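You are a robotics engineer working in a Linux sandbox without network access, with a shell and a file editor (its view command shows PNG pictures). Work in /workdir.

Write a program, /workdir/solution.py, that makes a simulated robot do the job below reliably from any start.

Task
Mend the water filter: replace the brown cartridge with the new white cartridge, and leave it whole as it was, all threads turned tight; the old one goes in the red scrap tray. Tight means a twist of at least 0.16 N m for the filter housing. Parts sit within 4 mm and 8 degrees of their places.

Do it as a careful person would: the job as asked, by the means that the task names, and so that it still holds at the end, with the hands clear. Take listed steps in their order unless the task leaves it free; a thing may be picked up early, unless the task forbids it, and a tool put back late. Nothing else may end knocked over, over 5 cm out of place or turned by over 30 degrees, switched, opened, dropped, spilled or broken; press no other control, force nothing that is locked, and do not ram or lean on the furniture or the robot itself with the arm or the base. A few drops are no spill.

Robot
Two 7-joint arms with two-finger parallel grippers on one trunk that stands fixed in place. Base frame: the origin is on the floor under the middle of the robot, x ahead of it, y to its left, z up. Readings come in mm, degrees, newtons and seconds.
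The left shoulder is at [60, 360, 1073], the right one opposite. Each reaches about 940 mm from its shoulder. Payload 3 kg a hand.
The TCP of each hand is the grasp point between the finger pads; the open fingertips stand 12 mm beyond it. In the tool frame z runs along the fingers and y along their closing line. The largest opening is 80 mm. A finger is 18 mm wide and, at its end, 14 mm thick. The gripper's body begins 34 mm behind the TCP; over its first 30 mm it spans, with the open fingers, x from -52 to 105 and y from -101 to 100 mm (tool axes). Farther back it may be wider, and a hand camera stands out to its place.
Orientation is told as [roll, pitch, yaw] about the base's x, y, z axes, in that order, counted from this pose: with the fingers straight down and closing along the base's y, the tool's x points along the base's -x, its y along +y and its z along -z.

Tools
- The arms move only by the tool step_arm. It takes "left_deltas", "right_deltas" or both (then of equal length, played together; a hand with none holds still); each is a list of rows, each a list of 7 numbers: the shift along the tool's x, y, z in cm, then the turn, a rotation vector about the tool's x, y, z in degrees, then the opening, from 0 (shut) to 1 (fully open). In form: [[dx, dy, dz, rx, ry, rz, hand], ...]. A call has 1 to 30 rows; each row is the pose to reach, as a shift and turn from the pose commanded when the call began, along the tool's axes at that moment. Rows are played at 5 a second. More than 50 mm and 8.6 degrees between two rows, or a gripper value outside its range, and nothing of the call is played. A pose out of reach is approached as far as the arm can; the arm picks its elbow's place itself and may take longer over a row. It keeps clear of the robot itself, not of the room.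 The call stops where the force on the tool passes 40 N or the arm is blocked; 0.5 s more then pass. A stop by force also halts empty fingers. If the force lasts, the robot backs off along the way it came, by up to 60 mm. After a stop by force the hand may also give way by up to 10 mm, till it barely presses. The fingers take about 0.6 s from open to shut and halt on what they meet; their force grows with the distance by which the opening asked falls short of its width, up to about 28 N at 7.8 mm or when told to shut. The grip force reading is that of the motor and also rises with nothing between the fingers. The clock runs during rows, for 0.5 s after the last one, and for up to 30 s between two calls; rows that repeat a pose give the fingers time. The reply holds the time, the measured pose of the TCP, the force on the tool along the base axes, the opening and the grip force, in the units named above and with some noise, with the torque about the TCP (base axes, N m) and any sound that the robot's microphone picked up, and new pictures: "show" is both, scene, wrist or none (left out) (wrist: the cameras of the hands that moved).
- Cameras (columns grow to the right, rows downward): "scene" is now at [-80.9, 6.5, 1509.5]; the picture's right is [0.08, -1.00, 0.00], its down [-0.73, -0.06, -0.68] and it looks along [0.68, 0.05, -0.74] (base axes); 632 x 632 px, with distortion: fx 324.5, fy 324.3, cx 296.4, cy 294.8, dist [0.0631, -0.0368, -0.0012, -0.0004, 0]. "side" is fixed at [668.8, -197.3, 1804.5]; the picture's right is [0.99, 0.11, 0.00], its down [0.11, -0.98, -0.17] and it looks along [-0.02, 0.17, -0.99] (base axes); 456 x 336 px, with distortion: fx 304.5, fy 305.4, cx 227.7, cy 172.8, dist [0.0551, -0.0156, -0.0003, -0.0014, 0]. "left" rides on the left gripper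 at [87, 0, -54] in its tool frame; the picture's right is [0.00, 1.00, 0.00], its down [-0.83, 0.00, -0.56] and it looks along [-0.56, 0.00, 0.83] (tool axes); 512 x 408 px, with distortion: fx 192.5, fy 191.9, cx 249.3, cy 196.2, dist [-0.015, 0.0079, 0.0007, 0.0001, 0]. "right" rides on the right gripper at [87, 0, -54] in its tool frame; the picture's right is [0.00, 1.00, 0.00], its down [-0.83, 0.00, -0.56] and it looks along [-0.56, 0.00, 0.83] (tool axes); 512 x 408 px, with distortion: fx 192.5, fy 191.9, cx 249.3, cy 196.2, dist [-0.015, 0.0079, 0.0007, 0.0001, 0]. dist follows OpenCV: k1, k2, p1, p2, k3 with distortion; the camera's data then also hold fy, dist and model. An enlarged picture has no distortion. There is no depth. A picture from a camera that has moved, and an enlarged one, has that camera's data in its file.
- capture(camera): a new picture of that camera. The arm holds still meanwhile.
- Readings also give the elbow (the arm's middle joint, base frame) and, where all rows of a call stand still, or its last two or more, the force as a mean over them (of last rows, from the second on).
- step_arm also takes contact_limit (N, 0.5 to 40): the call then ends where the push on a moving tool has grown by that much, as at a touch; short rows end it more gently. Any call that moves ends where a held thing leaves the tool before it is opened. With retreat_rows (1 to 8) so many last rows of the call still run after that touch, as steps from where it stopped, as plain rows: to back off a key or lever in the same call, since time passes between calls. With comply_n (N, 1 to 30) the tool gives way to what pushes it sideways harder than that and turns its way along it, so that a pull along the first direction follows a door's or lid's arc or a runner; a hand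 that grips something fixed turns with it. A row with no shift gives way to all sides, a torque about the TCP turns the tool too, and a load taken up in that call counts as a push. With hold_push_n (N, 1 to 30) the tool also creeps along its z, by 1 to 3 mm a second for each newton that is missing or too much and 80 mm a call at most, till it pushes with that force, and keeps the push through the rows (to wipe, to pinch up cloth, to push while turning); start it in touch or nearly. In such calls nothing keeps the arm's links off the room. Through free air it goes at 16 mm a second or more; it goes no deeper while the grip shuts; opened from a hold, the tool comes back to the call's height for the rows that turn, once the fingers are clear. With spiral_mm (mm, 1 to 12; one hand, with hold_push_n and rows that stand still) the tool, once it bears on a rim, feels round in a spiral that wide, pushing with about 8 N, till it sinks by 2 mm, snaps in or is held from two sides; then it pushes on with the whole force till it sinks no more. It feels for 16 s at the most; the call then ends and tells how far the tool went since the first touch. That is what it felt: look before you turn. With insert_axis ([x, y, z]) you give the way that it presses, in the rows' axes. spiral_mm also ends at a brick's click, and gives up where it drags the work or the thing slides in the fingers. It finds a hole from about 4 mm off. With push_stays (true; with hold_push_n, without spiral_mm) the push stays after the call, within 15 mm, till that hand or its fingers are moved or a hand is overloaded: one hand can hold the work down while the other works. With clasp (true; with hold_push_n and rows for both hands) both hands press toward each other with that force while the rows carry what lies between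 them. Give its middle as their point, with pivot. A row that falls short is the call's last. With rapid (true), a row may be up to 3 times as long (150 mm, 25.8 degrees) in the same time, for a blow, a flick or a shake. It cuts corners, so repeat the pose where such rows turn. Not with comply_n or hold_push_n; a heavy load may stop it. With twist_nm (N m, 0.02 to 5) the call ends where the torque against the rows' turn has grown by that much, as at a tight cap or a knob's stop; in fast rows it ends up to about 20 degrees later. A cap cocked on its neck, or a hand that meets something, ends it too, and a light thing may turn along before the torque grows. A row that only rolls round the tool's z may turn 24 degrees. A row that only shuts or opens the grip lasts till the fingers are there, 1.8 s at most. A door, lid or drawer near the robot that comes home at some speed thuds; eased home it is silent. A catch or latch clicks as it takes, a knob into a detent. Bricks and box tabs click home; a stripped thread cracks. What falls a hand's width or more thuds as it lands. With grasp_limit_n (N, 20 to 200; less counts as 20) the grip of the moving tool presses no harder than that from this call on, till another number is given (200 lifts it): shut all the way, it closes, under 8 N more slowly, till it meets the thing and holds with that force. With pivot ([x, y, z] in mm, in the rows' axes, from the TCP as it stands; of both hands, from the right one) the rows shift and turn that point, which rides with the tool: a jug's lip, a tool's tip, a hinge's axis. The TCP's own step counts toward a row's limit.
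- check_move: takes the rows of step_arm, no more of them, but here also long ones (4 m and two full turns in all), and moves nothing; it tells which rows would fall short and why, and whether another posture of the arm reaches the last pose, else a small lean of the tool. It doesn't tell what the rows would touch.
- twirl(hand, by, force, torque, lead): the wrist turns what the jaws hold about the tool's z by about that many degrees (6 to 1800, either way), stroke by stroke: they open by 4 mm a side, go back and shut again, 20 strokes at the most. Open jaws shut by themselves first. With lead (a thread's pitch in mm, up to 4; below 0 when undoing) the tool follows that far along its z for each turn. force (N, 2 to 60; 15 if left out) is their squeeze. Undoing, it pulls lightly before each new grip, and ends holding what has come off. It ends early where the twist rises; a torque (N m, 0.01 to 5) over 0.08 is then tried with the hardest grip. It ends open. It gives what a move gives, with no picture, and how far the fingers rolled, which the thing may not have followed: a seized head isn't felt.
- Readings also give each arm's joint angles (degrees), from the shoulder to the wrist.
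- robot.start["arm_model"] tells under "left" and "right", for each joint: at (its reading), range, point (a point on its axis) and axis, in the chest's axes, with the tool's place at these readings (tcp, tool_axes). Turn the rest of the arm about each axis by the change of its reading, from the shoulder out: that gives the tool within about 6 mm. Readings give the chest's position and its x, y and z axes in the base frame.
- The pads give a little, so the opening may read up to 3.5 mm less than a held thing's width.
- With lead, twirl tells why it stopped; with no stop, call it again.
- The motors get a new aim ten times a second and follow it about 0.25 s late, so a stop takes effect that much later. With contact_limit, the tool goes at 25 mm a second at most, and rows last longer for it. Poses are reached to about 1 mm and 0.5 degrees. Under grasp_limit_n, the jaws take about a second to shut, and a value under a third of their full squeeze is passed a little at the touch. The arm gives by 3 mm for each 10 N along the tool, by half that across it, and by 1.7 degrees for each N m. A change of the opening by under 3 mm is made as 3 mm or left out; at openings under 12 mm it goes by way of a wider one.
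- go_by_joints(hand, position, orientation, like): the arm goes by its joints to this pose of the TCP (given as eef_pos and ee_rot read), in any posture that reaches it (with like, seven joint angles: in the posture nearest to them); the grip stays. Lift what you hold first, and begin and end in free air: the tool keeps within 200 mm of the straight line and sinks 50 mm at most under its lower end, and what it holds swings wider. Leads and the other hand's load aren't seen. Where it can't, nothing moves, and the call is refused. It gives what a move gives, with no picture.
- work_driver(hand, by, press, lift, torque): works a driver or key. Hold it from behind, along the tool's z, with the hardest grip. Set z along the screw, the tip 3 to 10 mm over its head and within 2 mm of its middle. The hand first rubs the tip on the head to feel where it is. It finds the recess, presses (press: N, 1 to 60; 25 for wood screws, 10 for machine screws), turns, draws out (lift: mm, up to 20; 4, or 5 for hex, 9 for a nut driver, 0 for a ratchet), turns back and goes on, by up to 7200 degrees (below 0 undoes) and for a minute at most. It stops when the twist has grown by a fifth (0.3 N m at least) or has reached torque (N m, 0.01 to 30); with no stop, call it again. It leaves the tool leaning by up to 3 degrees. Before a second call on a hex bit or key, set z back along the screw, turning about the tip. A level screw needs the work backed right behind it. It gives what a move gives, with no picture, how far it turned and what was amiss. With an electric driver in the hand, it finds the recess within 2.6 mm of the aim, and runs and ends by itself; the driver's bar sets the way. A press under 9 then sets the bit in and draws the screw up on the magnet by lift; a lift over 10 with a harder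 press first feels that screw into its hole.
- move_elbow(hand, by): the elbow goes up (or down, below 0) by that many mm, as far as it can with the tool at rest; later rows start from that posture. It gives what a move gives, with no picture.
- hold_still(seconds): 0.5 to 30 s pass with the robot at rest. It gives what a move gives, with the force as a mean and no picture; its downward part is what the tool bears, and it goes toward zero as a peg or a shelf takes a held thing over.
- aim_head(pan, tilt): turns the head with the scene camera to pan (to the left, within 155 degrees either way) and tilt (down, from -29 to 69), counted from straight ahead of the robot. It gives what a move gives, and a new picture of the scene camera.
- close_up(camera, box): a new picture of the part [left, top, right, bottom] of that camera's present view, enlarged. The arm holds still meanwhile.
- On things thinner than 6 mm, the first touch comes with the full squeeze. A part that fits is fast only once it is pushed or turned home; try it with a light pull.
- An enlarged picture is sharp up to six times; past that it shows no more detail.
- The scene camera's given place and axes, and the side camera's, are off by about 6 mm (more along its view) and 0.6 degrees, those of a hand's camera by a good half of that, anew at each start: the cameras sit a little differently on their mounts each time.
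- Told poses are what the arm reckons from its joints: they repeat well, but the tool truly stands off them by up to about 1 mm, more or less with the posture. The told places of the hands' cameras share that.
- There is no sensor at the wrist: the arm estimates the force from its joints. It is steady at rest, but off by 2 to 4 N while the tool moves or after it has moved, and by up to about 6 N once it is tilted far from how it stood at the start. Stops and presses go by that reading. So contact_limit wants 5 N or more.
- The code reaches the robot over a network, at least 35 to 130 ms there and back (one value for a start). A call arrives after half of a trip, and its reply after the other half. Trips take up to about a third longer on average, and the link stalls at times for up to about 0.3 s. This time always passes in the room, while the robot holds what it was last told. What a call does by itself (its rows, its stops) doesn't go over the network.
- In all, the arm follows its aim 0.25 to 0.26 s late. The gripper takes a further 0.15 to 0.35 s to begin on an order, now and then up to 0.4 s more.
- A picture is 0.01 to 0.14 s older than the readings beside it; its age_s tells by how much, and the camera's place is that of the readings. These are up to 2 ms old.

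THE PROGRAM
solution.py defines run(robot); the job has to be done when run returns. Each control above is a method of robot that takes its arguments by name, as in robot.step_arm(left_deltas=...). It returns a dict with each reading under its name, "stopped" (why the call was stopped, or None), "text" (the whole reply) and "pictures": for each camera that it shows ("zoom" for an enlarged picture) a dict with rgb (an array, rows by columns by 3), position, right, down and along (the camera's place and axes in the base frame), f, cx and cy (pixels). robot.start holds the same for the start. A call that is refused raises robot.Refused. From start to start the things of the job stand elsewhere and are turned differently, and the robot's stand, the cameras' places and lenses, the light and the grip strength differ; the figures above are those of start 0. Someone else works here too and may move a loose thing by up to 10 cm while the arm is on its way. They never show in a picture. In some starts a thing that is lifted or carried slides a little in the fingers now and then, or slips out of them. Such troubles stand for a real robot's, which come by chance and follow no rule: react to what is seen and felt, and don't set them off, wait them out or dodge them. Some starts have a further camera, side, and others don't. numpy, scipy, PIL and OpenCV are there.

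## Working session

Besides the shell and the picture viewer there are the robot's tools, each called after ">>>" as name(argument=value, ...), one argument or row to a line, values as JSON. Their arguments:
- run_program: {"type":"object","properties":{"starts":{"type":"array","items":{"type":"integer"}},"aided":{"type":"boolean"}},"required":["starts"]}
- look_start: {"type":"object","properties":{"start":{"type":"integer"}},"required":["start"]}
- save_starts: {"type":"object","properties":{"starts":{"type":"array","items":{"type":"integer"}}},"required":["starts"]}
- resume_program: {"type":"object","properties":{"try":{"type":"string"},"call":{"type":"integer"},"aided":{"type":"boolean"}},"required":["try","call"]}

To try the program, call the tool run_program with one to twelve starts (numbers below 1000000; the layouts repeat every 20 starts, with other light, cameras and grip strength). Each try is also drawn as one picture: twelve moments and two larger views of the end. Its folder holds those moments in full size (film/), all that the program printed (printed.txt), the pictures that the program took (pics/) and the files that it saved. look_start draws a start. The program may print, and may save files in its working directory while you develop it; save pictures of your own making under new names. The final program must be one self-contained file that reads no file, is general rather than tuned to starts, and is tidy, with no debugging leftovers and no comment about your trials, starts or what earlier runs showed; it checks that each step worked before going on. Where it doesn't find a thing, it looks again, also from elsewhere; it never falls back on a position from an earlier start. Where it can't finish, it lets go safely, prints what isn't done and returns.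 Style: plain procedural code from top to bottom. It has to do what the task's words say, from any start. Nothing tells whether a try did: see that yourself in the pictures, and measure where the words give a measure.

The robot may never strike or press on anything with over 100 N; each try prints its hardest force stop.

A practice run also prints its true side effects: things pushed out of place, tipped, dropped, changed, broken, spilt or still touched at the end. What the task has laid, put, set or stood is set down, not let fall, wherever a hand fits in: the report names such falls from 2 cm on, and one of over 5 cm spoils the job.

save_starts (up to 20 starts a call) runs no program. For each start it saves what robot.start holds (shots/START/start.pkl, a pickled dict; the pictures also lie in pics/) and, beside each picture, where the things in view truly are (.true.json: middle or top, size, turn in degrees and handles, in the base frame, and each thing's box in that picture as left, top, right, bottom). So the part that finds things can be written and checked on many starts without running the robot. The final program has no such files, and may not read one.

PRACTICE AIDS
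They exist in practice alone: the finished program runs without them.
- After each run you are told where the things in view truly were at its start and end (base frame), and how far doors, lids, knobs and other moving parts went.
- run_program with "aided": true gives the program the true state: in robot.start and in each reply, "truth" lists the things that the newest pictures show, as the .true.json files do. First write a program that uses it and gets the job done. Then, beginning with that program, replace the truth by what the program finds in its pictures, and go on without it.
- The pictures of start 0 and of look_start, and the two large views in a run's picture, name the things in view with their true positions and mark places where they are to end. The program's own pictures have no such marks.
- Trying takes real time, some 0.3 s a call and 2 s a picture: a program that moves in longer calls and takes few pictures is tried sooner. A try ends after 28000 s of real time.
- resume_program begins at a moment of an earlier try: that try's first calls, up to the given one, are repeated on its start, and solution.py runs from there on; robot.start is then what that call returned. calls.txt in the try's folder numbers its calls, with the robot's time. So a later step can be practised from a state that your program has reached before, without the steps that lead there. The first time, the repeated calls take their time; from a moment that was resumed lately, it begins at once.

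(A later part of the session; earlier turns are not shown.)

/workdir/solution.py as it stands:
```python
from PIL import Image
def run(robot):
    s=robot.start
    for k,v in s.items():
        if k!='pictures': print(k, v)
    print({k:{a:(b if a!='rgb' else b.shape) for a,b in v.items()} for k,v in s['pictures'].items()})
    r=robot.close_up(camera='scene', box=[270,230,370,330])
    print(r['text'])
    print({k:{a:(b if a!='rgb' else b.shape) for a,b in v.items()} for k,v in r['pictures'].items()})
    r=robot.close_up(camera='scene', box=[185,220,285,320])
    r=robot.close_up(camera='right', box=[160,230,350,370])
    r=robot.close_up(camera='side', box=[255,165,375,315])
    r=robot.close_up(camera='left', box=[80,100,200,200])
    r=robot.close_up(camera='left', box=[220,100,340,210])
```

View /tmp/a.png

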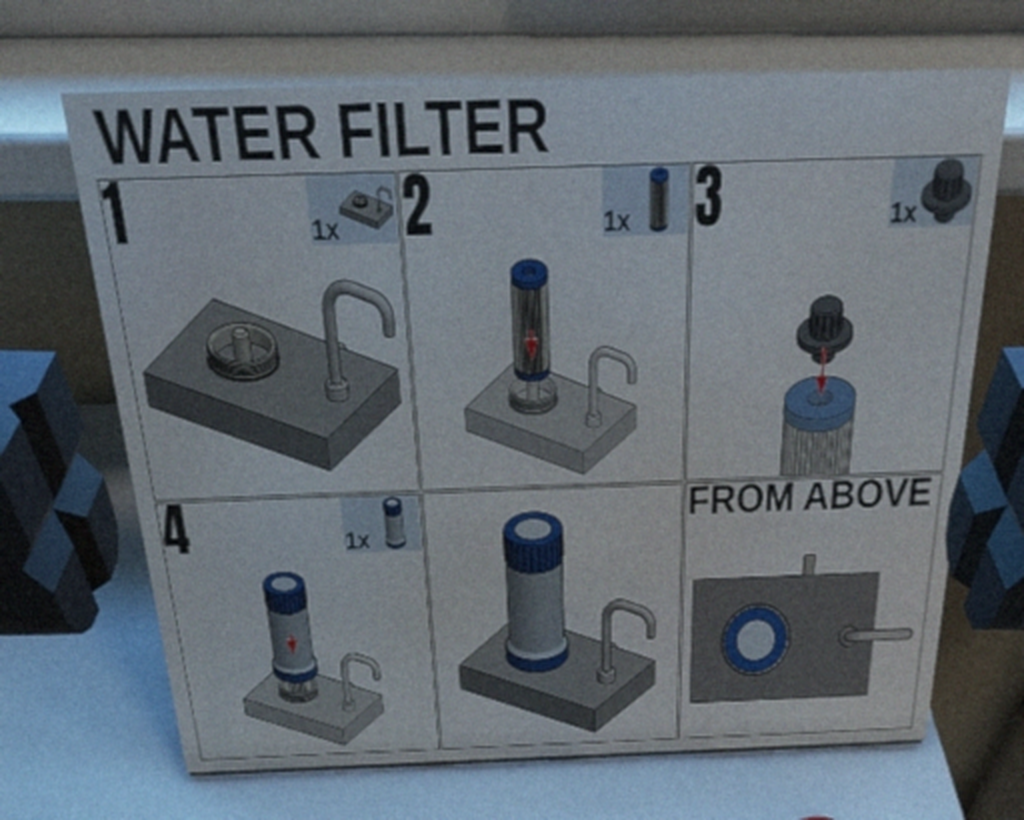

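View /workdir/runs/002_start0/pics/005_zoom.png

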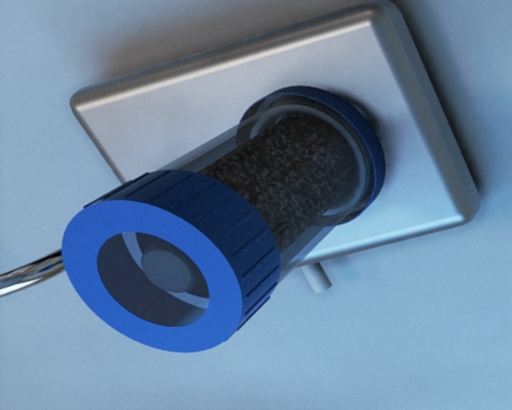

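```bash
cd /workdir; cat > survey.py <<'E'
import pickle, json, glob, numpy as np
from PIL import Image, ImageDraw
ims=[]
for s in range(20):
    d=pickle.load(open(f'shots/{s}/start.pkl','rb'))
    th={}
    for f in glob.glob(f'shots/{s}/pics/*.true.json'):
        for t in json.load(open(f))['things']: th[t['name']]=t
    print('START',s,list(d['pictures']), 'L',d['left_eef_pos'],d['left_ee_rot'],'R',d['right_eef_pos'],d['right_ee_rot'],'chest',d['chest position'], d.get('head pan, tilt'), d['pictures']['scene']['position'], d['pictures']['scene']['rgb'].shape, d['pictures']['scene']['f'], d['pictures']['left']['rgb'].shape,d['pictures']['left']['f'])
    for n in sorted(th):
        t=th[n]
        if n=='filter scrap': continue
        print('    ',n,t.get('centre',t.get('top')),t['size'],t['yaw'],t.get('foot_top_z'))
    im=Image.fromarray(d['pictures']['scene']['rgb']); ImageDraw.Draw(im).text((5,5),str(s),fill=(255,255,0))
    ims.append(im)
for k in range(2):
    W=Image.new('RGB',(4*480,3*400))
    for i,im in enumerate(ims[k*10:k*10+10]):
        c=im.crop((76,60,556,460)); ImageDraw.Draw(c).text((5,5),str(k*10+i),fill=(255,255,0))
        W.paste(c,((i%4)*480,(i//4)*400))
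    W.save(f'/tmp/sv{k}.png')
E
python3 survey.py
```

```text
START 0 ['scene', 'right', 'left', 'side'] L [584.3, 207.6, 1114.3] [0.0, 0.0, 0.0] R [475.0, -218.3, 1124.6] [0.1, -0.1, 0.0] chest [-0.1, 0.1, 1072.9] [4.5, 47.3] [ -80.9    6.5 1509.5] (632, 632, 3) 324.5 (408, 512, 3) 192.5
     brown cartridge [616.0, 23.0, 838.0] [41.0, 41.0, 115.0] -76.0 [781.0, 896.0]
     cartridge stopper [616.0, 23.0, 899.0] [32.0, 32.0, 31.0] -76.0 [884.0, 915.0]
     filter housing [616.0, 23.0, 852.0] [62.0, 62.0, 141.0] -76.0 [781.0, 922.0]
     red scrap tray [674.0, -308.0, 767.0] [160.0, 110.0, 35.0] -71.0 [750.0, 785.0]
     teal tray [686.0, 276.0, 756.0] [160.0, 200.0, 12.0] -65.0 [750.0, 762.0]
     water filter base [635.0, -18.0, 815.0] [209.0, 127.0, 130.0] -76.0 [750.0, 880.0]
     white cartridge [686.0, 276.0, 811.0] [41.0, 41.0, 115.0] -65.0 [754.0, 869.0]
START 1 ['scene', 'right', 'left', 'side'] L [597.3, 192.0, 1141.1] [0.0, 0.0, 0.0] R [648.2, -218.5, 1068.9] [0.0, 0.0, 0.1] chest [-0.0, 0.1, 1073.1] [-5.0, 41.1] [ -75.6   -7.8 1518.9] (632, 632, 3) 324.9 (408, 512, 3) 192.5
     brown cartridge [732.0, 15.0, 838.0] [41.0, 41.0, 115.0] -98.0 [781.0, 896.0]
     cartridge stopper [732.0, 15.0, 899.0] [32.0, 32.0, 31.0] -98.0 [884.0, 915.0]
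     filter housing [732.0, 15.0, 852.0] [62.0, 62.0, 141.0] -98.0 [781.0, 922.0]
     red scrap tray [724.0, -345.0, 767.0] [160.0, 110.0, 35.0] -106.0 [750.0, 785.0]
     teal tray [754.0, 229.0, 756.0] [160.0, 200.0, 12.0] -80.0 [750.0, 762.0]
     water filter base [734.0, -31.0, 815.0] [209.0, 127.0, 130.0] -98.0 [750.0, 880.0]
     water filter leaflet [949.0, -281.0, 883.0] [420.0, 193.0, 265.0] -91.0 [750.0, 1015.0]
     white cartridge [754.0, 229.0, 811.0] [41.0, 41.0, 115.0] -80.0 [754.0, 869.0]
START 2 ['scene', 'right', 'left', 'side'] L [661.6, 207.9, 1100.1] [0.0, 0.0, 0.1] R [579.8, -342.5, 1152.5] [0.0, 0.0, 0.0] chest [0.0, 0.1, 1073.1] [-2.6, 39.5] [ -74.3   -4.  1521.3] (632, 632, 3) 326.5 (408, 512, 3) 192.5
     brown cartridge [713.0, -50.0, 838.0] [41.0, 41.0, 115.0] -156.0 [781.0, 896.0]
     cartridge stopper [713.0, -50.0, 899.0] [32.0, 32.0, 31.0] -156.0 [884.0, 915.0]
     filter housing [713.0, -50.0, 852.0] [62.0, 62.0, 141.0] -156.0 [781.0, 922.0]
     red scrap tray [671.0, -323.0, 767.0] [160.0, 110.0, 35.0] -66.0 [750.0, 785.0]
     teal tray [696.0, 169.0, 756.0] [160.0, 200.0, 12.0] -78.0 [750.0, 762.0]
     water filter base [676.0, -76.0, 815.0] [209.0, 127.0, 130.0] -156.0 [750.0, 880.0]
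     white cartridge [696.0, 169.0, 811.0] [41.0, 41.0, 115.0] -78.0 [754.0, 869.0]
START 3 ['scene', 'right', 'left', 'side'] L [556.8, 230.2, 1107.3] [0.0, 0.0, 0.1] R [496.3, -215.0, 1160.0] [0.0, 0.0, 0.1] chest [-0.0, 0.3, 1073.1] [-3.1, 41.4] [ -75.6   -4.7 1518.5] (632, 632, 3) 322.8 (408, 512, 3) 192.5
     brown cartridge [729.0, 52.0, 838.0] [41.0, 41.0, 115.0] -93.0 [781.0, 896.0]
     cartridge stopper [729.0, 52.0, 899.0] [32.0, 32.0, 31.0] -93.0 [884.0, 915.0]
     filter housing [729.0, 52.0, 852.0] [62.0, 62.0, 141.0] -93.0 [781.0, 922.0]
     teal tray [714.0, 278.0, 756.0] [160.0, 200.0, 12.0] -103.0 [750.0, 762.0]
     water filter base [735.0, 8.0, 815.0] [209.0, 127.0, 130.0] -93.0 [750.0, 880.0]
     white cartridge [714.0, 278.0, 811.0] [41.0, 41.0, 115.0] -103.0 [754.0, 869.0]
START 4 ['scene', 'right', 'left', 'side'] L [487.7, 245.3, 1160.5] [0.0, 0.0, 0.1] R [543.2, -193.9, 1124.6] [0.0, 0.0, 0.0] chest [0.2, -0.1, 1073.1] [-0.8, 44.8] [-7.8300e+01 -1.2000e+00  1.5132e+03] (632, 632, 3) 347.1 (408, 512, 3) 192.5
     brown cartridge [526.0, -7.0, 838.0] [41.0, 41.0, 115.0] -76.0 [781.0, 896.0]
     cartridge stopper [526.0, -7.0, 899.0] [32.0, 32.0, 31.0] -76.0 [884.0, 915.0]
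     filter housing [526.0, -7.0, 852.0] [62.0, 62.0, 141.0] -76.0 [781.0, 922.0]
     red scrap tray [561.0, -287.0, 767.0] [160.0, 110.0, 35.0] -82.0 [750.0, 785.0]
     teal tray [578.0, 259.0, 756.0] [160.0, 200.0, 12.0] -63.0 [750.0, 762.0]
     water filter base [545.0, -48.0, 815.0] [209.0, 127.0, 130.0] -76.0 [750.0, 880.0]
     water filter leaflet [812.0, -187.0, 883.0] [420.0, 193.0, 265.0] -86.0 [750.0, 1015.0]
     white cartridge [578.0, 259.0, 811.0] [41.0, 41.0, 115.0] -63.0 [754.0, 869.0]
START 5 ['scene', 'right', 'left', 'side'] L [553.5, 305.4, 1097.1] [0.0, 0.0, 0.1] R [501.5, -115.6, 1128.3] [0.0, 0.0, 0.0] chest [0.0, -0.1, 1073.2] [0.5, 43.5] [-7.7200e+01  9.0000e-01  1.5151e+03] (632, 632, 3) 323.1 (408, 512, 3) 192.5
     brown cartridge [674.0, 86.0, 838.0] [41.0, 41.0, 115.0] -107.0 [781.0, 896.0]
     cartridge stopper [674.0, 86.0, 899.0] [32.0, 32.0, 31.0] -107.0 [884.0, 915.0]
     filter housing [674.0, 86.0, 852.0] [62.0, 62.0, 141.0] -107.0 [781.0, 922.0]
     red scrap tray [680.0, -213.0, 767.0] [160.0, 110.0, 35.0] -99.0 [750.0, 785.0]
     teal tray [683.0, 320.0, 756.0] [160.0, 200.0, 12.0] -104.0 [750.0, 762.0]
     water filter base [669.0, 41.0, 815.0] [209.0, 127.0, 130.0] -107.0 [750.0, 880.0]
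     white cartridge [683.0, 320.0, 811.0] [41.0, 41.0, 115.0] -104.0 [754.0, 869.0]
START 6 ['scene', 'right', 'left', 'side'] L [442.7, 259.0, 1170.1] [0.0, 0.0, 0.0] R [596.8, -245.6, 1149.9] [0.0, 0.0, 0.0] chest [-0.1, -0.0, 1073.0] [-1.5, 41.3] [ -75.5   -2.4 1518.5] (632, 632, 3) 325.4 (408, 512, 3) 192.5
     brown cartridge [557.0, 57.0, 838.0] [41.0, 41.0, 115.0] -73.0 [781.0, 896.0]
     cartridge stopper [557.0, 57.0, 899.0] [32.0, 32.0, 31.0] -73.0 [884.0, 915.0]
     filter housing [557.0, 57.0, 852.0] [62.0, 62.0, 141.0] -73.0 [781.0, 922.0]
     red scrap tray [607.0, -232.0, 767.0] [160.0, 110.0, 35.0] -77.0 [750.0, 785.0]
     water filter base [578.0, 17.0, 815.0] [209.0, 127.0, 130.0] -73.0 [750.0, 880.0]
     water filter leaflet [822.0, -159.0, 883.0] [420.0, 193.0, 265.0] -87.0 [750.0, 1015.0]
     white cartridge [613.0, 339.0, 811.0] [41.0, 41.0, 115.0] -105.0 [754.0, 869.0]
START 7 ['scene', 'right', 'left', 'side'] L [567.6, 357.0, 1171.6] [-0.1, -0.1, -0.1] R [665.7, -101.5, 1172.0] [0.0, 0.0, 0.0] chest [-0.0, -0.0, 1073.1] [0.5, 51.5] [-8.4800e+01  7.0000e-01  1.5035e+03] (632, 632, 3) 327.7 (408, 512, 3) 192.5
     brown cartridge [612.0, 144.0, 838.0] [41.0, 41.0, 115.0] -74.0 [781.0, 896.0]
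     cartridge stopper [612.0, 144.0, 899.0] [32.0, 32.0, 31.0] -74.0 [884.0, 915.0]
     filter housing [612.0, 144.0, 852.0] [62.0, 62.0, 141.0] -74.0 [781.0, 922.0]
     red scrap tray [610.0, -193.0, 767.0] [160.0, 110.0, 35.0] -76.0 [750.0, 785.0]
     teal tray [635.0, 354.0, 756.0] [160.0, 200.0, 12.0] -74.0 [750.0, 762.0]
     water filter base [633.0, 103.0, 815.0] [209.0, 127.0, 130.0] -74.0 [750.0, 880.0]
     water filter leaflet [897.0, -104.0, 883.0] [420.0, 193.0, 265.0] -81.0 [750.0, 1015.0]
     white cartridge [635.0, 354.0, 811.0] [41.0, 41.0, 115.0] -74.0 [754.0, 869.0]
START 8 ['scene', 'right', 'left', 'side'] L [570.5, 228.0, 1143.0] [0.0, 0.0, 0.1] R [646.0, -179.2, 1090.2] [0.0, 0.0, 0.1] chest [-0.2, 0.1, 1072.9] [6.9, 55.5] [ -89.6    9.  1498.1] (632, 632, 3) 338.6 (408, 512, 3) 192.5
     brown cartridge [623.0, 46.0, 838.0] [41.0, 41.0, 115.0] -119.0 [781.0, 896.0]
     cartridge stopper [623.0, 46.0, 899.0] [32.0, 32.0, 31.0] -119.0 [884.0, 915.0]
     filter housing [623.0, 46.0, 852.0] [62.0, 62.0, 141.0] -119.0 [781.0, 922.0]
     red scrap tray [591.0, -228.0, 767.0] [160.0, 110.0, 35.0] -85.0 [750.0, 785.0]
     teal tray [650.0, 301.0, 756.0] [160.0, 200.0, 12.0] -104.0 [750.0, 762.0]
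     water filter base [609.0, 3.0, 815.0] [209.0, 127.0, 130.0] -119.0 [750.0, 880.0]
     water filter leaflet [904.0, -143.0, 883.0] [420.0, 193.0, 265.0] -85.0 [750.0, 1015.0]
     white cartridge [650.0, 301.0, 811.0] [41.0, 41.0, 115.0] -104.0 [754.0, 869.0]
START 9 ['scene', 'right', 'left', 'side'] L [572.6, 335.0, 1127.5] [0.0, 0.0, 0.1] R [538.0, -132.6, 1152.9] [-0.1, 0.0, 0.1] chest [-0.0, -0.1, 1073.0] [-1.5, 48.0] [ -81.3   -2.2 1508.5] (632, 632, 3) 324.7 (408, 512, 3) 192.5
     brown cartridge [633.0, 65.0, 838.0] [41.0, 41.0, 115.0] -50.0 [781.0, 896.0]
     cartridge stopper [633.0, 65.0, 899.0] [32.0, 32.0, 31.0] -50.0 [884.0, 915.0]
     filter housing [633.0, 65.0, 852.0] [62.0, 62.0, 141.0] -50.0 [781.0, 922.0]
     red scrap tray [667.0, -205.0, 767.0] [160.0, 110.0, 35.0] -92.0 [750.0, 785.0]
     teal tray [655.0, 330.0, 756.0] [160.0, 200.0, 12.0] -102.0 [750.0, 762.0]
     water filter base [669.0, 36.0, 815.0] [209.0, 127.0, 130.0] -50.0 [750.0, 880.0]
     white cartridge [655.0, 330.0, 811.0] [41.0, 41.0, 115.0] -102.0 [754.0, 869.0]
START 10 ['scene', 'right', 'left', 'side'] L [607.6, 170.1, 1104.0] [0.0, 0.0, 0.0] R [563.6, -304.8, 1095.3] [0.0, 0.0, 0.0] chest [0.0, -0.2, 1073.0] [-5.3, 55.9] [ -89.9   -6.9 1497.6] (632, 632, 3) 350.6 (408, 512, 3) 192.5
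     brown cartridge [428.0, -16.0, 838.0] [41.0, 41.0, 115.0] -73.0 [781.0, 896.0]
     cartridge stopper [428.0, -16.0, 899.0] [32.0, 32.0, 31.0] -73.0 [884.0, 915.0]
     filter housing [428.0, -16.0, 852.0] [62.0, 62.0, 141.0] -73.0 [781.0, 922.0]
     red scrap tray [462.0, -304.0, 767.0] [160.0, 110.0, 35.0] -90.0 [750.0, 785.0]
     teal tray [507.0, 262.0, 756.0] [160.0, 200.0, 12.0] -98.0 [750.0, 762.0]
     water filter base [450.0, -56.0, 815.0] [209.0, 127.0, 130.0] -73.0 [750.0, 880.0]
     water filter leaflet [701.0, -232.0, 883.0] [420.0, 193.0, 265.0] -88.0 [750.0, 1015.0]
     white cartridge [507.0, 262.0, 811.0] [41.0, 41.0, 115.0] -98.0 [754.0, 869.0]
START 11 ['scene', 'right', 'left', 'side'] L [649.2, 247.6, 1122.9] [0.0, 0.0, 0.0] R [566.2, -268.5, 1098.7] [0.0, 0.0, 0.0] chest [-0.1, 0.0, 1072.9] [-1.5, 37.3] [ -72.7   -2.4 1524.9] (632, 632, 3) 323.5 (408, 512, 3) 192.5
     brown cartridge [714.0, 10.0, 838.0] [41.0, 41.0, 115.0] -113.0 [781.0, 896.0]
     cartridge stopper [714.0, 10.0, 899.0] [32.0, 32.0, 31.0] -113.0 [884.0, 915.0]
     filter housing [714.0, 10.0, 852.0] [62.0, 62.0, 141.0] -113.0 [781.0, 922.0]
     red scrap tray [702.0, -302.0, 767.0] [160.0, 110.0, 35.0] -79.0 [750.0, 785.0]
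     teal tray [713.0, 206.0, 756.0] [160.0, 200.0, 12.0] -90.0 [750.0, 762.0]
     water filter base [704.0, -34.0, 815.0] [209.0, 127.0, 130.0] -113.0 [750.0, 880.0]
     white cartridge [713.0, 206.0, 811.0] [41.0, 41.0, 115.0] -90.0 [754.0, 869.0]
START 12 ['scene', 'right', 'left', 'side'] L [449.4, 272.7, 1074.9] [0.0, 0.0, 0.0] R [623.0, -172.7, 1149.8] [0.0, 0.0, 0.0] chest [0.1, -0.1, 1072.9] [-0.1, 47.1] [-8.0400e+01 -1.0000e-01  1.5098e+03] (632, 632, 3) 335.8 (408, 512, 3) 192.5
     brown cartridge [563.0, 57.0, 838.0] [41.0, 41.0, 115.0] -100.0 [781.0, 896.0]
     cartridge stopper [563.0, 57.0, 899.0] [32.0, 32.0, 31.0] -100.0 [884.0, 915.0]
     filter housing [563.0, 57.0, 852.0] [62.0, 62.0, 141.0] -100.0 [781.0, 922.0]
     red scrap tray [563.0, -234.0, 767.0] [160.0, 110.0, 35.0] -74.0 [750.0, 785.0]
     teal tray [618.0, 296.0, 756.0] [160.0, 200.0, 12.0] -122.0 [750.0, 762.0]
     water filter base [564.0, 12.0, 815.0] [209.0, 127.0, 130.0] -100.0 [750.0, 880.0]
     water filter leaflet [788.0, -171.0, 883.0] [420.0, 193.0, 265.0] -86.0 [750.0, 1015.0]
     white cartridge [618.0, 296.0, 811.0] [41.0, 41.0, 115.0] -122.0 [754.0, 869.0]
START 13 ['scene', 'right', 'left', 'side'] L [594.4, 276.3, 1147.8] [0.0, 0.0, 0.1] R [591.5, -178.3, 1164.1] [0.0, 0.0, 0.1] chest [0.0, -0.1, 1072.9] [-3.1, 44.1] [ -77.9   -4.7 1514.2] (632, 632, 3) 322.6 (408, 512, 3) 192.5
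     brown cartridge [632.0, 93.0, 838.0] [41.0, 41.0, 115.0] -90.0 [781.0, 896.0]
     cartridge stopper [632.0, 93.0, 899.0] [32.0, 32.0, 31.0] -90.0 [884.0, 915.0]
     filter housing [632.0, 93.0, 852.0] [62.0, 62.0, 141.0] -90.0 [781.0, 922.0]
     red scrap tray [652.0, -182.0, 767.0] [160.0, 110.0, 35.0] -91.0 [750.0, 785.0]
     teal tray [722.0, 331.0, 756.0] [160.0, 200.0, 12.0] -69.0 [750.0, 762.0]
     water filter base [641.0, 48.0, 815.0] [209.0, 127.0, 130.0] -90.0 [750.0, 880.0]
     white cartridge [722.0, 331.0, 811.0] [41.0, 41.0, 115.0] -69.0 [754.0, 869.0]
START 14 ['scene', 'right', 'left', 'side'] L [570.3, 255.9, 1062.5] [0.0, 0.0, 0.0] R [562.0, -174.1, 1085.6] [0.0, 0.0, 0.0] chest [-0.1, -0.1, 1073.0] [1.6, 38.3] [ -73.3    2.5 1523.3] (632, 632, 3) 323.6 (408, 512, 3) 192.5
     brown cartridge [713.0, 54.0, 838.0] [41.0, 41.0, 115.0] -78.0 [781.0, 896.0]
     cartridge stopper [713.0, 54.0, 899.0] [32.0, 32.0, 31.0] -78.0 [884.0, 915.0]
     filter housing [713.0, 54.0, 852.0] [62.0, 62.0, 141.0] -78.0 [781.0, 922.0]
     red scrap tray [705.0, -242.0, 767.0] [160.0, 110.0, 35.0] -69.0 [750.0, 785.0]
     teal tray [757.0, 330.0, 756.0] [160.0, 200.0, 12.0] -87.0 [750.0, 762.0]
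     water filter base [731.0, 12.0, 815.0] [209.0, 127.0, 130.0] -78.0 [750.0, 880.0]
     white cartridge [757.0, 330.0, 811.0] [41.0, 41.0, 115.0] -87.0 [754.0, 869.0]
START 15 ['scene', 'right', 'left', 'side'] L [551.1, 383.5, 1122.8] [0.0, 0.1, 0.0] R [613.8, -156.8, 1067.5] [0.0, 0.0, 0.0] chest [0.2, -0.1, 1073.1] [-1.9, 49.8] [ -83.1   -2.7 1506. ] (632, 632, 3) 322.9 (408, 512, 3) 192.5
     brown cartridge [537.0, 85.0, 838.0] [41.0, 41.0, 115.0] -58.0 [781.0, 896.0]
     cartridge stopper [537.0, 85.0, 899.0] [32.0, 32.0, 31.0] -58.0 [884.0, 915.0]
     filter housing [537.0, 85.0, 852.0] [62.0, 62.0, 141.0] -58.0 [781.0, 922.0]
     red scrap tray [617.0, -221.0, 767.0] [160.0, 110.0, 35.0] -70.0 [750.0, 785.0]
     teal tray [615.0, 300.0, 756.0] [160.0, 200.0, 12.0] -108.0 [750.0, 762.0]
     water filter base [568.0, 51.0, 815.0] [209.0, 127.0, 130.0] -58.0 [750.0, 880.0]
     water filter leaflet [821.0, -179.0, 883.0] [420.0, 193.0, 265.0] -88.0 [750.0, 1015.0]
     white cartridge [615.0, 300.0, 811.0] [41.0, 41.0, 115.0] -108.0 [754.0, 869.0]
START 16 ['scene', 'right', 'left', 'side'] L [543.2, 280.8, 1116.5] [0.0, 0.0, 0.1] R [629.7, -149.9, 1064.3] [0.0, 0.0, 0.1] chest [0.1, 0.0, 1072.9] [4.7, 44.5] [ -78.4    7.  1513.6] (632, 632, 3) 323.1 (408, 512, 3) 192.5
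     brown cartridge [625.0, 57.0, 838.0] [41.0, 41.0, 115.0] -127.0 [781.0, 896.0]
     cartridge stopper [625.0, 57.0, 899.0] [32.0, 32.0, 31.0] -127.0 [884.0, 915.0]
     filter housing [625.0, 57.0, 852.0] [62.0, 62.0, 141.0] -127.0 [781.0, 922.0]
     red scrap tray [626.0, -230.0, 767.0] [160.0, 110.0, 35.0] -73.0 [750.0, 785.0]
     teal tray [637.0, 328.0, 756.0] [160.0, 200.0, 12.0] -78.0 [750.0, 762.0]
     water filter base [605.0, 17.0, 815.0] [209.0, 127.0, 130.0] -127.0 [750.0, 880.0]
     water filter leaflet [905.0, -144.0, 883.0] [420.0, 193.0, 265.0] -93.0 [750.0, 1015.0]
     white cartridge [637.0, 328.0, 811.0] [41.0, 41.0, 115.0] -78.0 [754.0, 869.0]
START 17 ['scene', 'right', 'left', 'side'] L [579.8, 329.8, 1156.3] [0.0, 0.0, 0.0] R [492.8, -185.6, 1140.4] [0.1, -0.1, 0.0] chest [-0.0, -0.1, 1072.9] [1.6, 44.0] [ -77.7    2.4 1514.5] (632, 632, 3) 326.9 (408, 512, 3) 192.5
     brown cartridge [729.0, 47.0, 838.0] [41.0, 41.0, 115.0] -107.0 [781.0, 896.0]
     cartridge stopper [729.0, 47.0, 899.0] [32.0, 32.0, 31.0] -107.0 [884.0, 915.0]
     filter housing [729.0, 47.0, 852.0] [62.0, 62.0, 141.0] -107.0 [781.0, 922.0]
     red scrap tray [690.0, -279.0, 767.0] [160.0, 110.0, 35.0] -107.0 [750.0, 785.0]
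     teal tray [720.0, 287.0, 756.0] [160.0, 200.0, 12.0] -127.0 [750.0, 762.0]
     water filter base [724.0, 2.0, 815.0] [209.0, 127.0, 130.0] -107.0 [750.0, 880.0]
     white cartridge [720.0, 287.0, 811.0] [41.0, 41.0, 115.0] -127.0 [754.0, 869.0]
START 18 ['scene', 'right', 'left', 'side'] L [521.8, 263.8, 1168.1] [-0.1, 0.1, 0.0] R [613.8, -241.5, 1105.0] [0.0, 0.0, 0.1] chest [-0.2, 0.1, 1072.9] [-5.3, 43.5] [ -77.7   -8.  1515.1] (632, 632, 3) 323.7 (408, 512, 3) 192.5
     brown cartridge [541.0, 81.0, 838.0] [41.0, 41.0, 115.0] -96.0 [781.0, 896.0]
     cartridge stopper [541.0, 81.0, 899.0] [32.0, 32.0, 31.0] -96.0 [884.0, 915.0]
     filter housing [541.0, 81.0, 852.0] [62.0, 62.0, 141.0] -96.0 [781.0, 922.0]
     red scrap tray [568.0, -235.0, 767.0] [160.0, 110.0, 35.0] -73.0 [750.0, 785.0]
     teal tray [599.0, 259.0, 756.0] [160.0, 200.0, 12.0] -87.0 [750.0, 762.0]
     water filter base [545.0, 36.0, 815.0] [209.0, 127.0, 130.0] -96.0 [750.0, 880.0]
     water filter leaflet [799.0, -211.0, 883.0] [420.0, 193.0, 265.0] -86.0 [750.0, 1015.0]
     white cartridge [599.0, 259.0, 811.0] [41.0, 41.0, 115.0] -87.0 [754.0, 869.0]
START 19 ['scene', 'right', 'left', 'side'] L [440.0, 319.0, 1078.3] [0.0, 0.0, 0.0] R [591.7, -169.4, 1087.0] [0.0, 0.0, 0.0] chest [0.0, 0.0, 1072.8] [7.1, 39.4] [ -74.7   11.2 1521.6] (632, 632, 3) 327.6 (408, 512, 3) 192.5
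     brown cartridge [677.0, 120.0, 838.0] [41.0, 41.0, 115.0] -106.0 [781.0, 896.0]
     cartridge stopper [677.0, 120.0, 899.0] [32.0, 32.0, 31.0] -106.0 [884.0, 915.0]
     filter housing [677.0, 120.0, 852.0] [62.0, 62.0, 141.0] -106.0 [781.0, 922.0]
     red scrap tray [657.0, -218.0, 767.0] [160.0, 110.0, 35.0] -90.0 [750.0, 785.0]
     teal tray [676.0, 326.0, 756.0] [160.0, 200.0, 12.0] -108.0 [750.0, 762.0]
     water filter base [673.0, 75.0, 815.0] [209.0, 127.0, 130.0] -106.0 [750.0, 880.0]
     water filter leaflet [937.0, -153.0, 883.0] [420.0, 193.0, 265.0] -97.0 [750.0, 1015.0]
     white cartridge [676.0, 326.0, 811.0] [41.0, 41.0, 115.0] -108.0 [754.0, 869.0]
```

View /tmp/sv0.png

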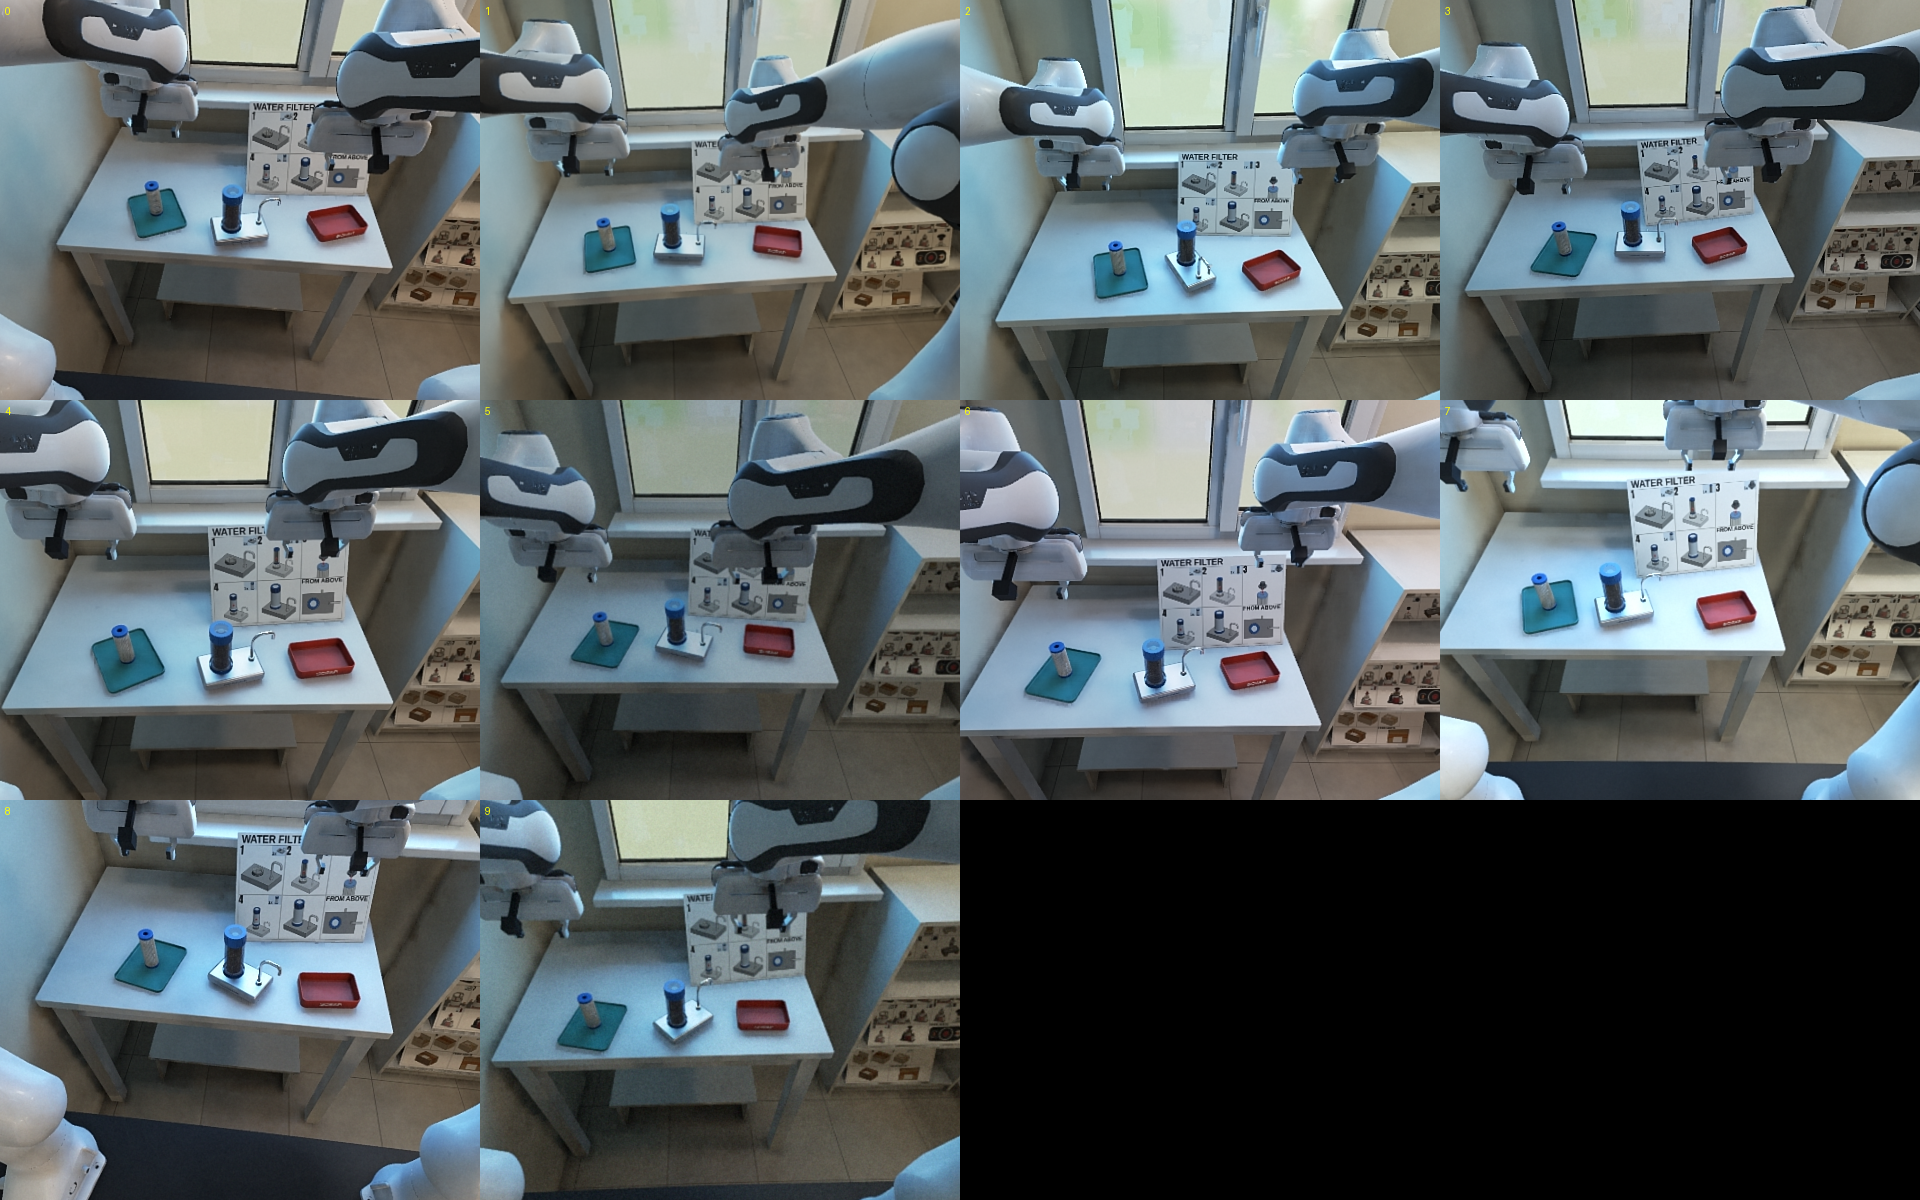

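View /tmp/sv1.png

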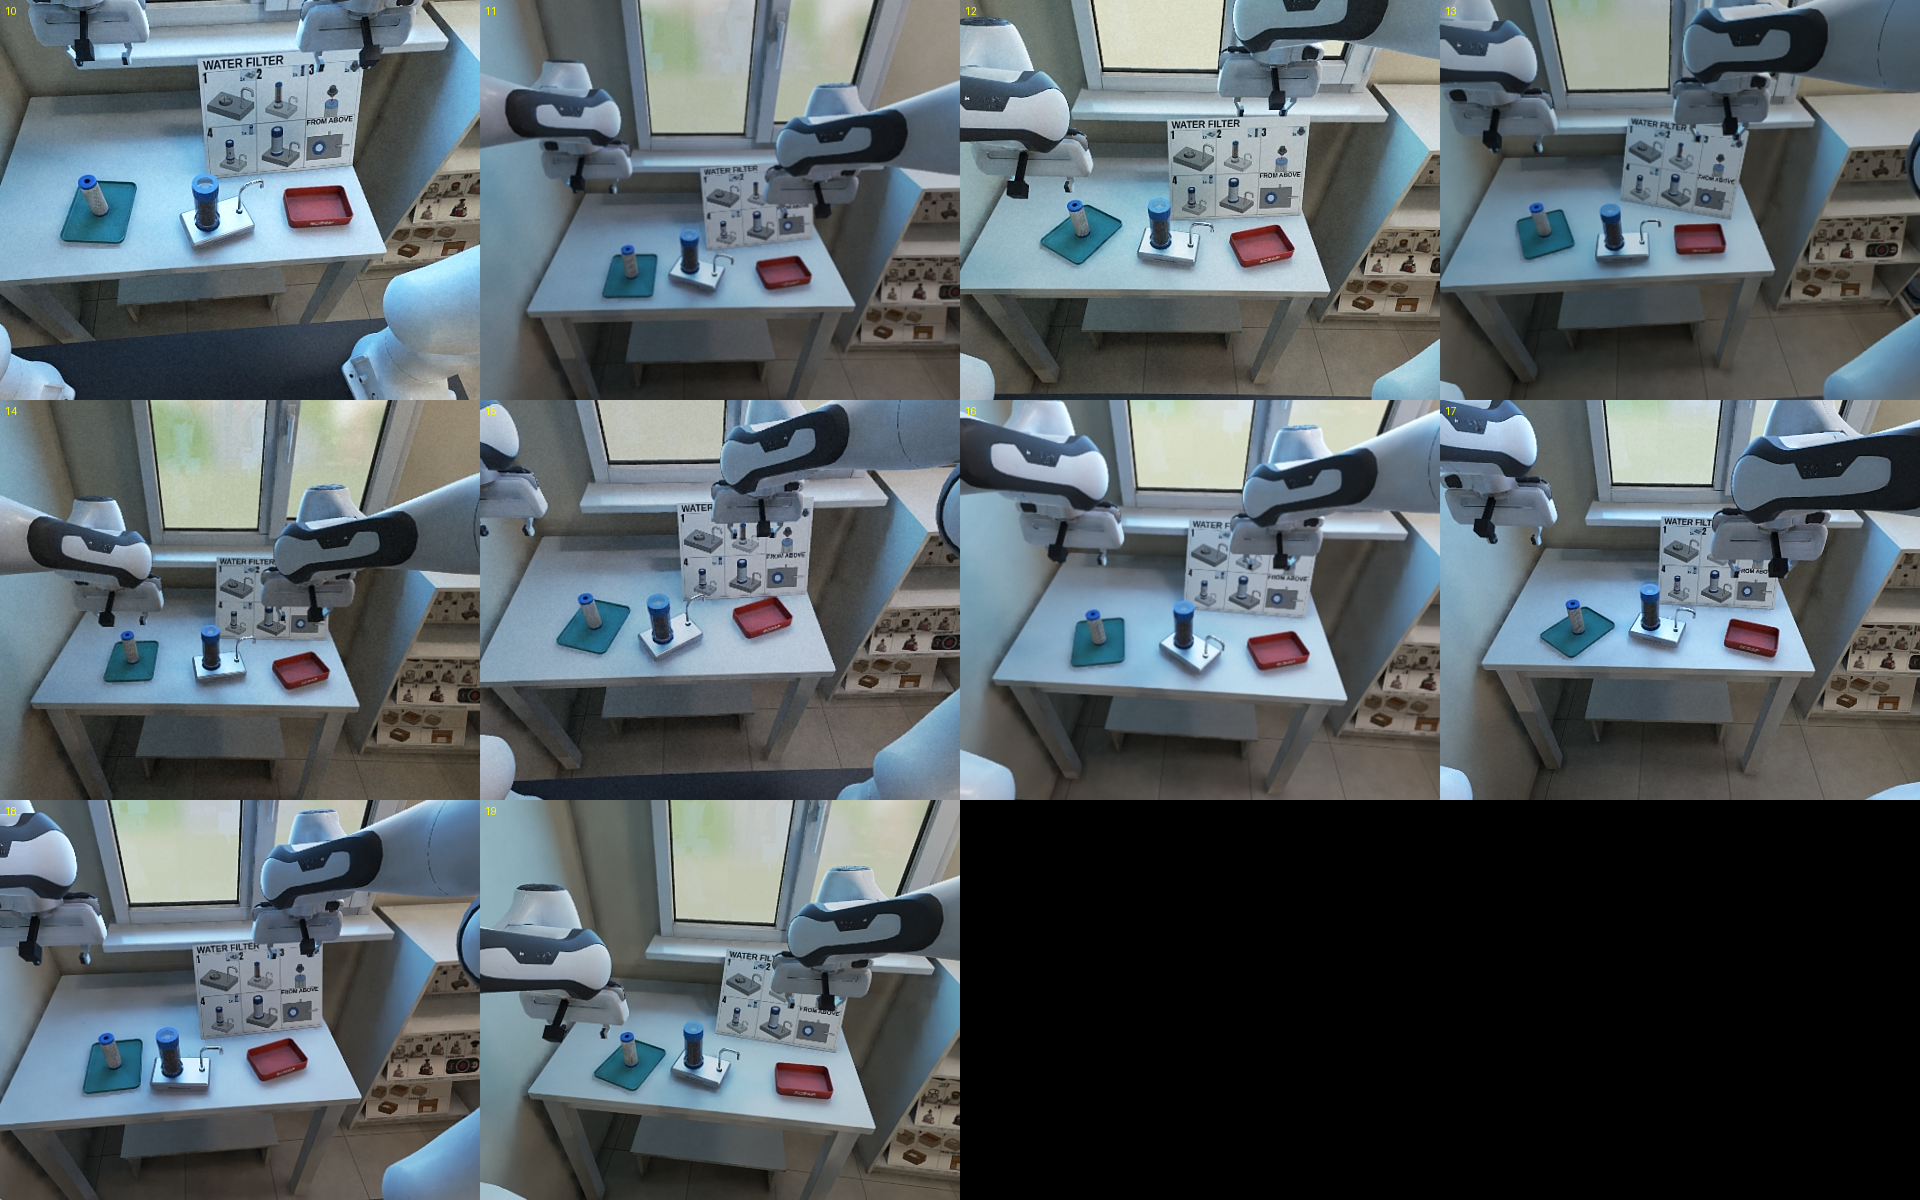

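```bash
cd /workdir; cat > lib0.py <<'E'
import numpy as np, time
from scipy.spatial.transform import Rotation as Rot
D0=np.diag([-1.,1.,-1.])
S={}
T={}
def upd(r):
    for k,v in r.items():
        if k not in('pictures','truth'): S[k]=v
    if 'truth' in r and r['truth']:
        tr=r['truth']
        if isinstance(tr,dict): tr=tr.get('things',[])
        for t in tr: T[t['name']]=t
    return r
def RR(rpy): return Rot.from_euler('xyz',rpy,degrees=True).as_matrix()@D0
def pose(h): return np.array(S[h+'_eef_pos'],float), RR(S[h+'_ee_rot'])
G={'left':1.0,'right':1.0}
def rows_to(h,p,R,g=None,step=40.,astep=7.,hold=0):
    p0,R0=pose(h)
    if R is None: R=R0
    d=R0.T@(np.array(p,float)-p0); rv=Rot.from_matrix(R0.T@R).as_rotvec(degrees=True)
    n=int(max(1,np.ceil(np.linalg.norm(d)/step),np.ceil(np.linalg.norm(rv)/astep)))
    if g is None: g=G[h]
    G[h]=g
    rows=[list(d*(i/n)/10)+list(rv*i/n)+[g] for i in range(1,n+1)]
    rows+= [rows[-1]]*hold
    return rows
def rep(tag,h,r):
    print(tag,'t',S['time'],'pos',S[h+'_eef_pos'],'rot',S[h+'_ee_rot'],'F',S[h+'_contact_force'],'Tq',S[h+'_torque'],'gap',S[h+'_finger_gap'],'gf',S[h+'_grip_force'],'stopped',r['stopped'])
    extra=[l for l in r['text'].split('\n') if not l.startswith(('left_','right_','time','chest','head'))]
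    if extra: print('    |',' | '.join(extra))
def move(robot,h,p,R=None,g=None,step=40.,astep=7.,hold=0,tag='move',**kw):
    while True:
        rows=rows_to(h,p,R,g,step,astep,hold)
        last=len(rows)<=30
        r=upd(robot.step_arm(**{h+'_deltas':[[float(x) for x in q] for q in rows[:30]]},**kw))
        rep(tag,h,r)
        if last or r['stopped']: return r
def raw(robot,h,rows,tag='raw',**kw):
    G[h]=rows[-1][6]
    r=upd(robot.step_arm(**{h+'_deltas':[[float(x) for x in q] for q in rows]},**kw)); rep(tag,h,r); return r
def grip(robot,h,g,n=1,**kw):
    return raw(robot,h,[[0,0,0,0,0,0,g]]*n,tag='grip',**kw)
def truth(robot,cam='side',names=('filter housing','cartridge stopper','brown cartridge','white cartridge','water filter base')):
    r=upd(robot.capture(camera=cam))
    tr=r['truth']
    if isinstance(tr,dict): tr=tr.get('things',[])
    for t in tr:
        if t['name'] in names: print('      T',t['name'],t['centre'],t['yaw'],t['tilt'],t['foot_top_z'])
    return r
E
cat > mk.sh <<'E'
#!/bin/bash
cat lib0.py $1 > solution.py
E
chmod +x mk.sh
cat > e1.py <<'E'
def run(robot):
    upd(robot.start)
    print(type(robot.start['truth']))
    c=np.array(T['filter housing']['centre'])
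    h='left'
    move(robot,h,[c[0],c[1],1000],RR([0,0,0]),show='wrist')
    move(robot,h,[c[0],c[1],960],RR([0,0,0]),show='wrist')
    robot.close_up(camera='left',box=[170,130,330,290])
    move(robot,h,[c[0],c[1],905],RR([0,0,0]),step=20,show='wrist')
    grip(robot,h,0,n=3,grasp_limit_n=40,show='wrist')
    truth(robot,'scene')
    for k in range(4):
        raw(robot,h,[[0,0,0,0,0,-3*i,0] for i in range(1,6)])
        truth(robot,'scene')
    for k in range(3):
        r=upd(robot.twirl(hand=h,by=-180,force=25,lead=-2.5)); rep('twirl',h,r)
        truth(robot,'scene')
E
./mk.sh e1.py
```

```text
(no output)
```

>>> run_program(
  starts=[0],
  aided=true,
)

```text
start 0: the program ran to its end; ended at 89 s after 20 calls; force stops 0; side effects: none; picture: runs/003_start0/film.png
truly, at the start (base frame, mm): water filter base middle [635.0, -18.0, 815.0], turned -76.0 degrees; white cartridge middle [686.0, 276.0, 811.0], turned -65.0 degrees; cartridge stopper middle [616.0, 23.0, 899.0], turned -76.0 degrees; filter housing middle [616.0, 23.0, 852.0], turned -76.0 degrees; brown cartridge middle [616.0, 23.0, 838.0], turned -76.0 degrees; filter scrap top [674.0, -308.0, 754.0], turned -71.0 degrees; teal tray middle [686.0, 276.0, 756.0], turned -65.0 degrees; red scrap tray middle [674.0, -308.0, 767.0], turned -71.0 degrees
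truly, at the end (base frame, mm): water filter base middle [635.0, -18.0, 815.0], turned -76.0 degrees; white cartridge middle [686.0, 276.0, 811.0], turned -65.0 degrees; cartridge stopper middle [616.0, 23.0, 899.0], turned -76.0 degrees; filter housing middle [616.0, 23.0, 857.0], turned 166.0 degrees; brown cartridge middle [616.0, 23.0, 838.0], turned -76.0 degrees; filter scrap top [674.0, -308.0, 754.0], turned -71.0 degrees; teal tray middle [686.0, 276.0, 756.0], turned -65.0 degrees; red scrap tray middle [674.0, -308.0, 767.0], turned -71.0 degrees; water filter leaflet middle [917.0, -222.0, 883.0], turned -87.0 degrees
oints allow a turn about the tool's z of: [320.0, -70.0]
      T water filter base [635.0, -18.0, 815.0] -76.0 0 [750.0, 880.0]
      T white cartridge [686.0, 276.0, 811.0] -65.0 0 [754.0, 869.0]
      T cartridge stopper [616.0, 23.0, 899.0] -76.0 0 [884.0, 915.0]
      T filter housing [616.0, 23.0, 852.0] -31.0 0 [782.0, 923.0]
      T brown cartridge [616.0, 23.0, 838.0] -76.0 0 [781.0, 896.0]
raw t 12.7 pos [615.5, 22.7, 905.3] rot [0.0, 0.0, 59.9] F [-0.5, -2.2, 0.8] Tq [-0.04, 0.12, 0.09] gap 55.8 gf 28.7 stopped None
    | left joints allow a turn about the tool's z of: [330.0, -30.0]
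      T water filter base [635.0, -18.0, 815.0] -76.0 0 [750.0, 880.0]
      T white cartridge [686.0, 276.0, 811.0] -65.0 0 [754.0, 869.0]
      T cartridge stopper [616.0, 23.0, 899.0] -76.0 0 [884.0, 915.0]
      T filter housing [616.0, 23.0, 852.0] -16.0 0 [782.0, 923.0]
      T brown cartridge [616.0, 23.0, 838.0] -76.0 0 [781.0, 896.0]
twirl t 43.0 pos [615.3, 23.5, 906.9] rot [0.0, -0.1, -60.0] F [-0.2, 0.1, 0.2] Tq [-0.09, 0.0, 0.2] gap 71.0 gf 0.1 stopped None
    | fingers rolled: -180.0 | strokes: 3
      T water filter base [635.0, -18.0, 815.0] -76.0 0 [750.0, 880.0]
      T white cartridge [686.0, 276.0, 811.0] -65.0 0 [754.0, 869.0]
      T cartridge stopper [616.0, 23.0, 899.0] -76.0 0 [884.0, 915.0]
      T filter housing [616.0, 23.0, 854.0] 165.0 0 [783.0, 924.0]
      T brown cartridge [616.0, 23.0, 838.0] -76.0 0 [781.0, 896.0]
twirl t 66.0 pos [615.7, 23.1, 908.2] rot [0.0, -0.3, -59.7] F [-0.3, 0.2, 0.2] Tq [0.07, 0.06, 0.21] gap 70.0 gf 0.1 stopped None
    | fingers rolled: -180.0 | strokes: 3
      T water filter base [635.0, -18.0, 815.0] -76.0 0 [750.0, 880.0]
      T white cartridge [686.0, 276.0, 811.0] -65.0 0 [754.0, 869.0]
      T cartridge stopper [616.0, 23.0, 899.0] -76.0 0 [884.0, 915.0]
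      T filter housing [616.0, 23.0, 855.0] -14.0 0 [785.0, 926.0]
      T brown cartridge [616.0, 23.0, 838.0] -76.0 0 [781.0, 896.0]
twirl t 89.1 pos [615.9, 22.8, 910.1] rot [0.4, -0.6, -59.6] F [-0.7, -0.7, 0.0] Tq [0.23, 0.09, 0.13] gap 70.0 gf 0.1 stopped None
    | fingers rolled: -180.0 | strokes: 3
      T water filter base [635.0, -18.0, 815.0] -76.0 0 [750.0, 880.0]
      T white cartridge [686.0, 276.0, 811.0] -65.0 0 [754.0, 869.0]
      T cartridge stopper [616.0, 23.0, 899.0] -76.0 0 [884.0, 915.0]
      T filter housing [616.0, 23.0, 857.0] 166.0 0 [786.0, 927.0]
      T brown cartridge [616.0, 23.0, 838.0] -76.0 0 [781.0, 896.0]
```

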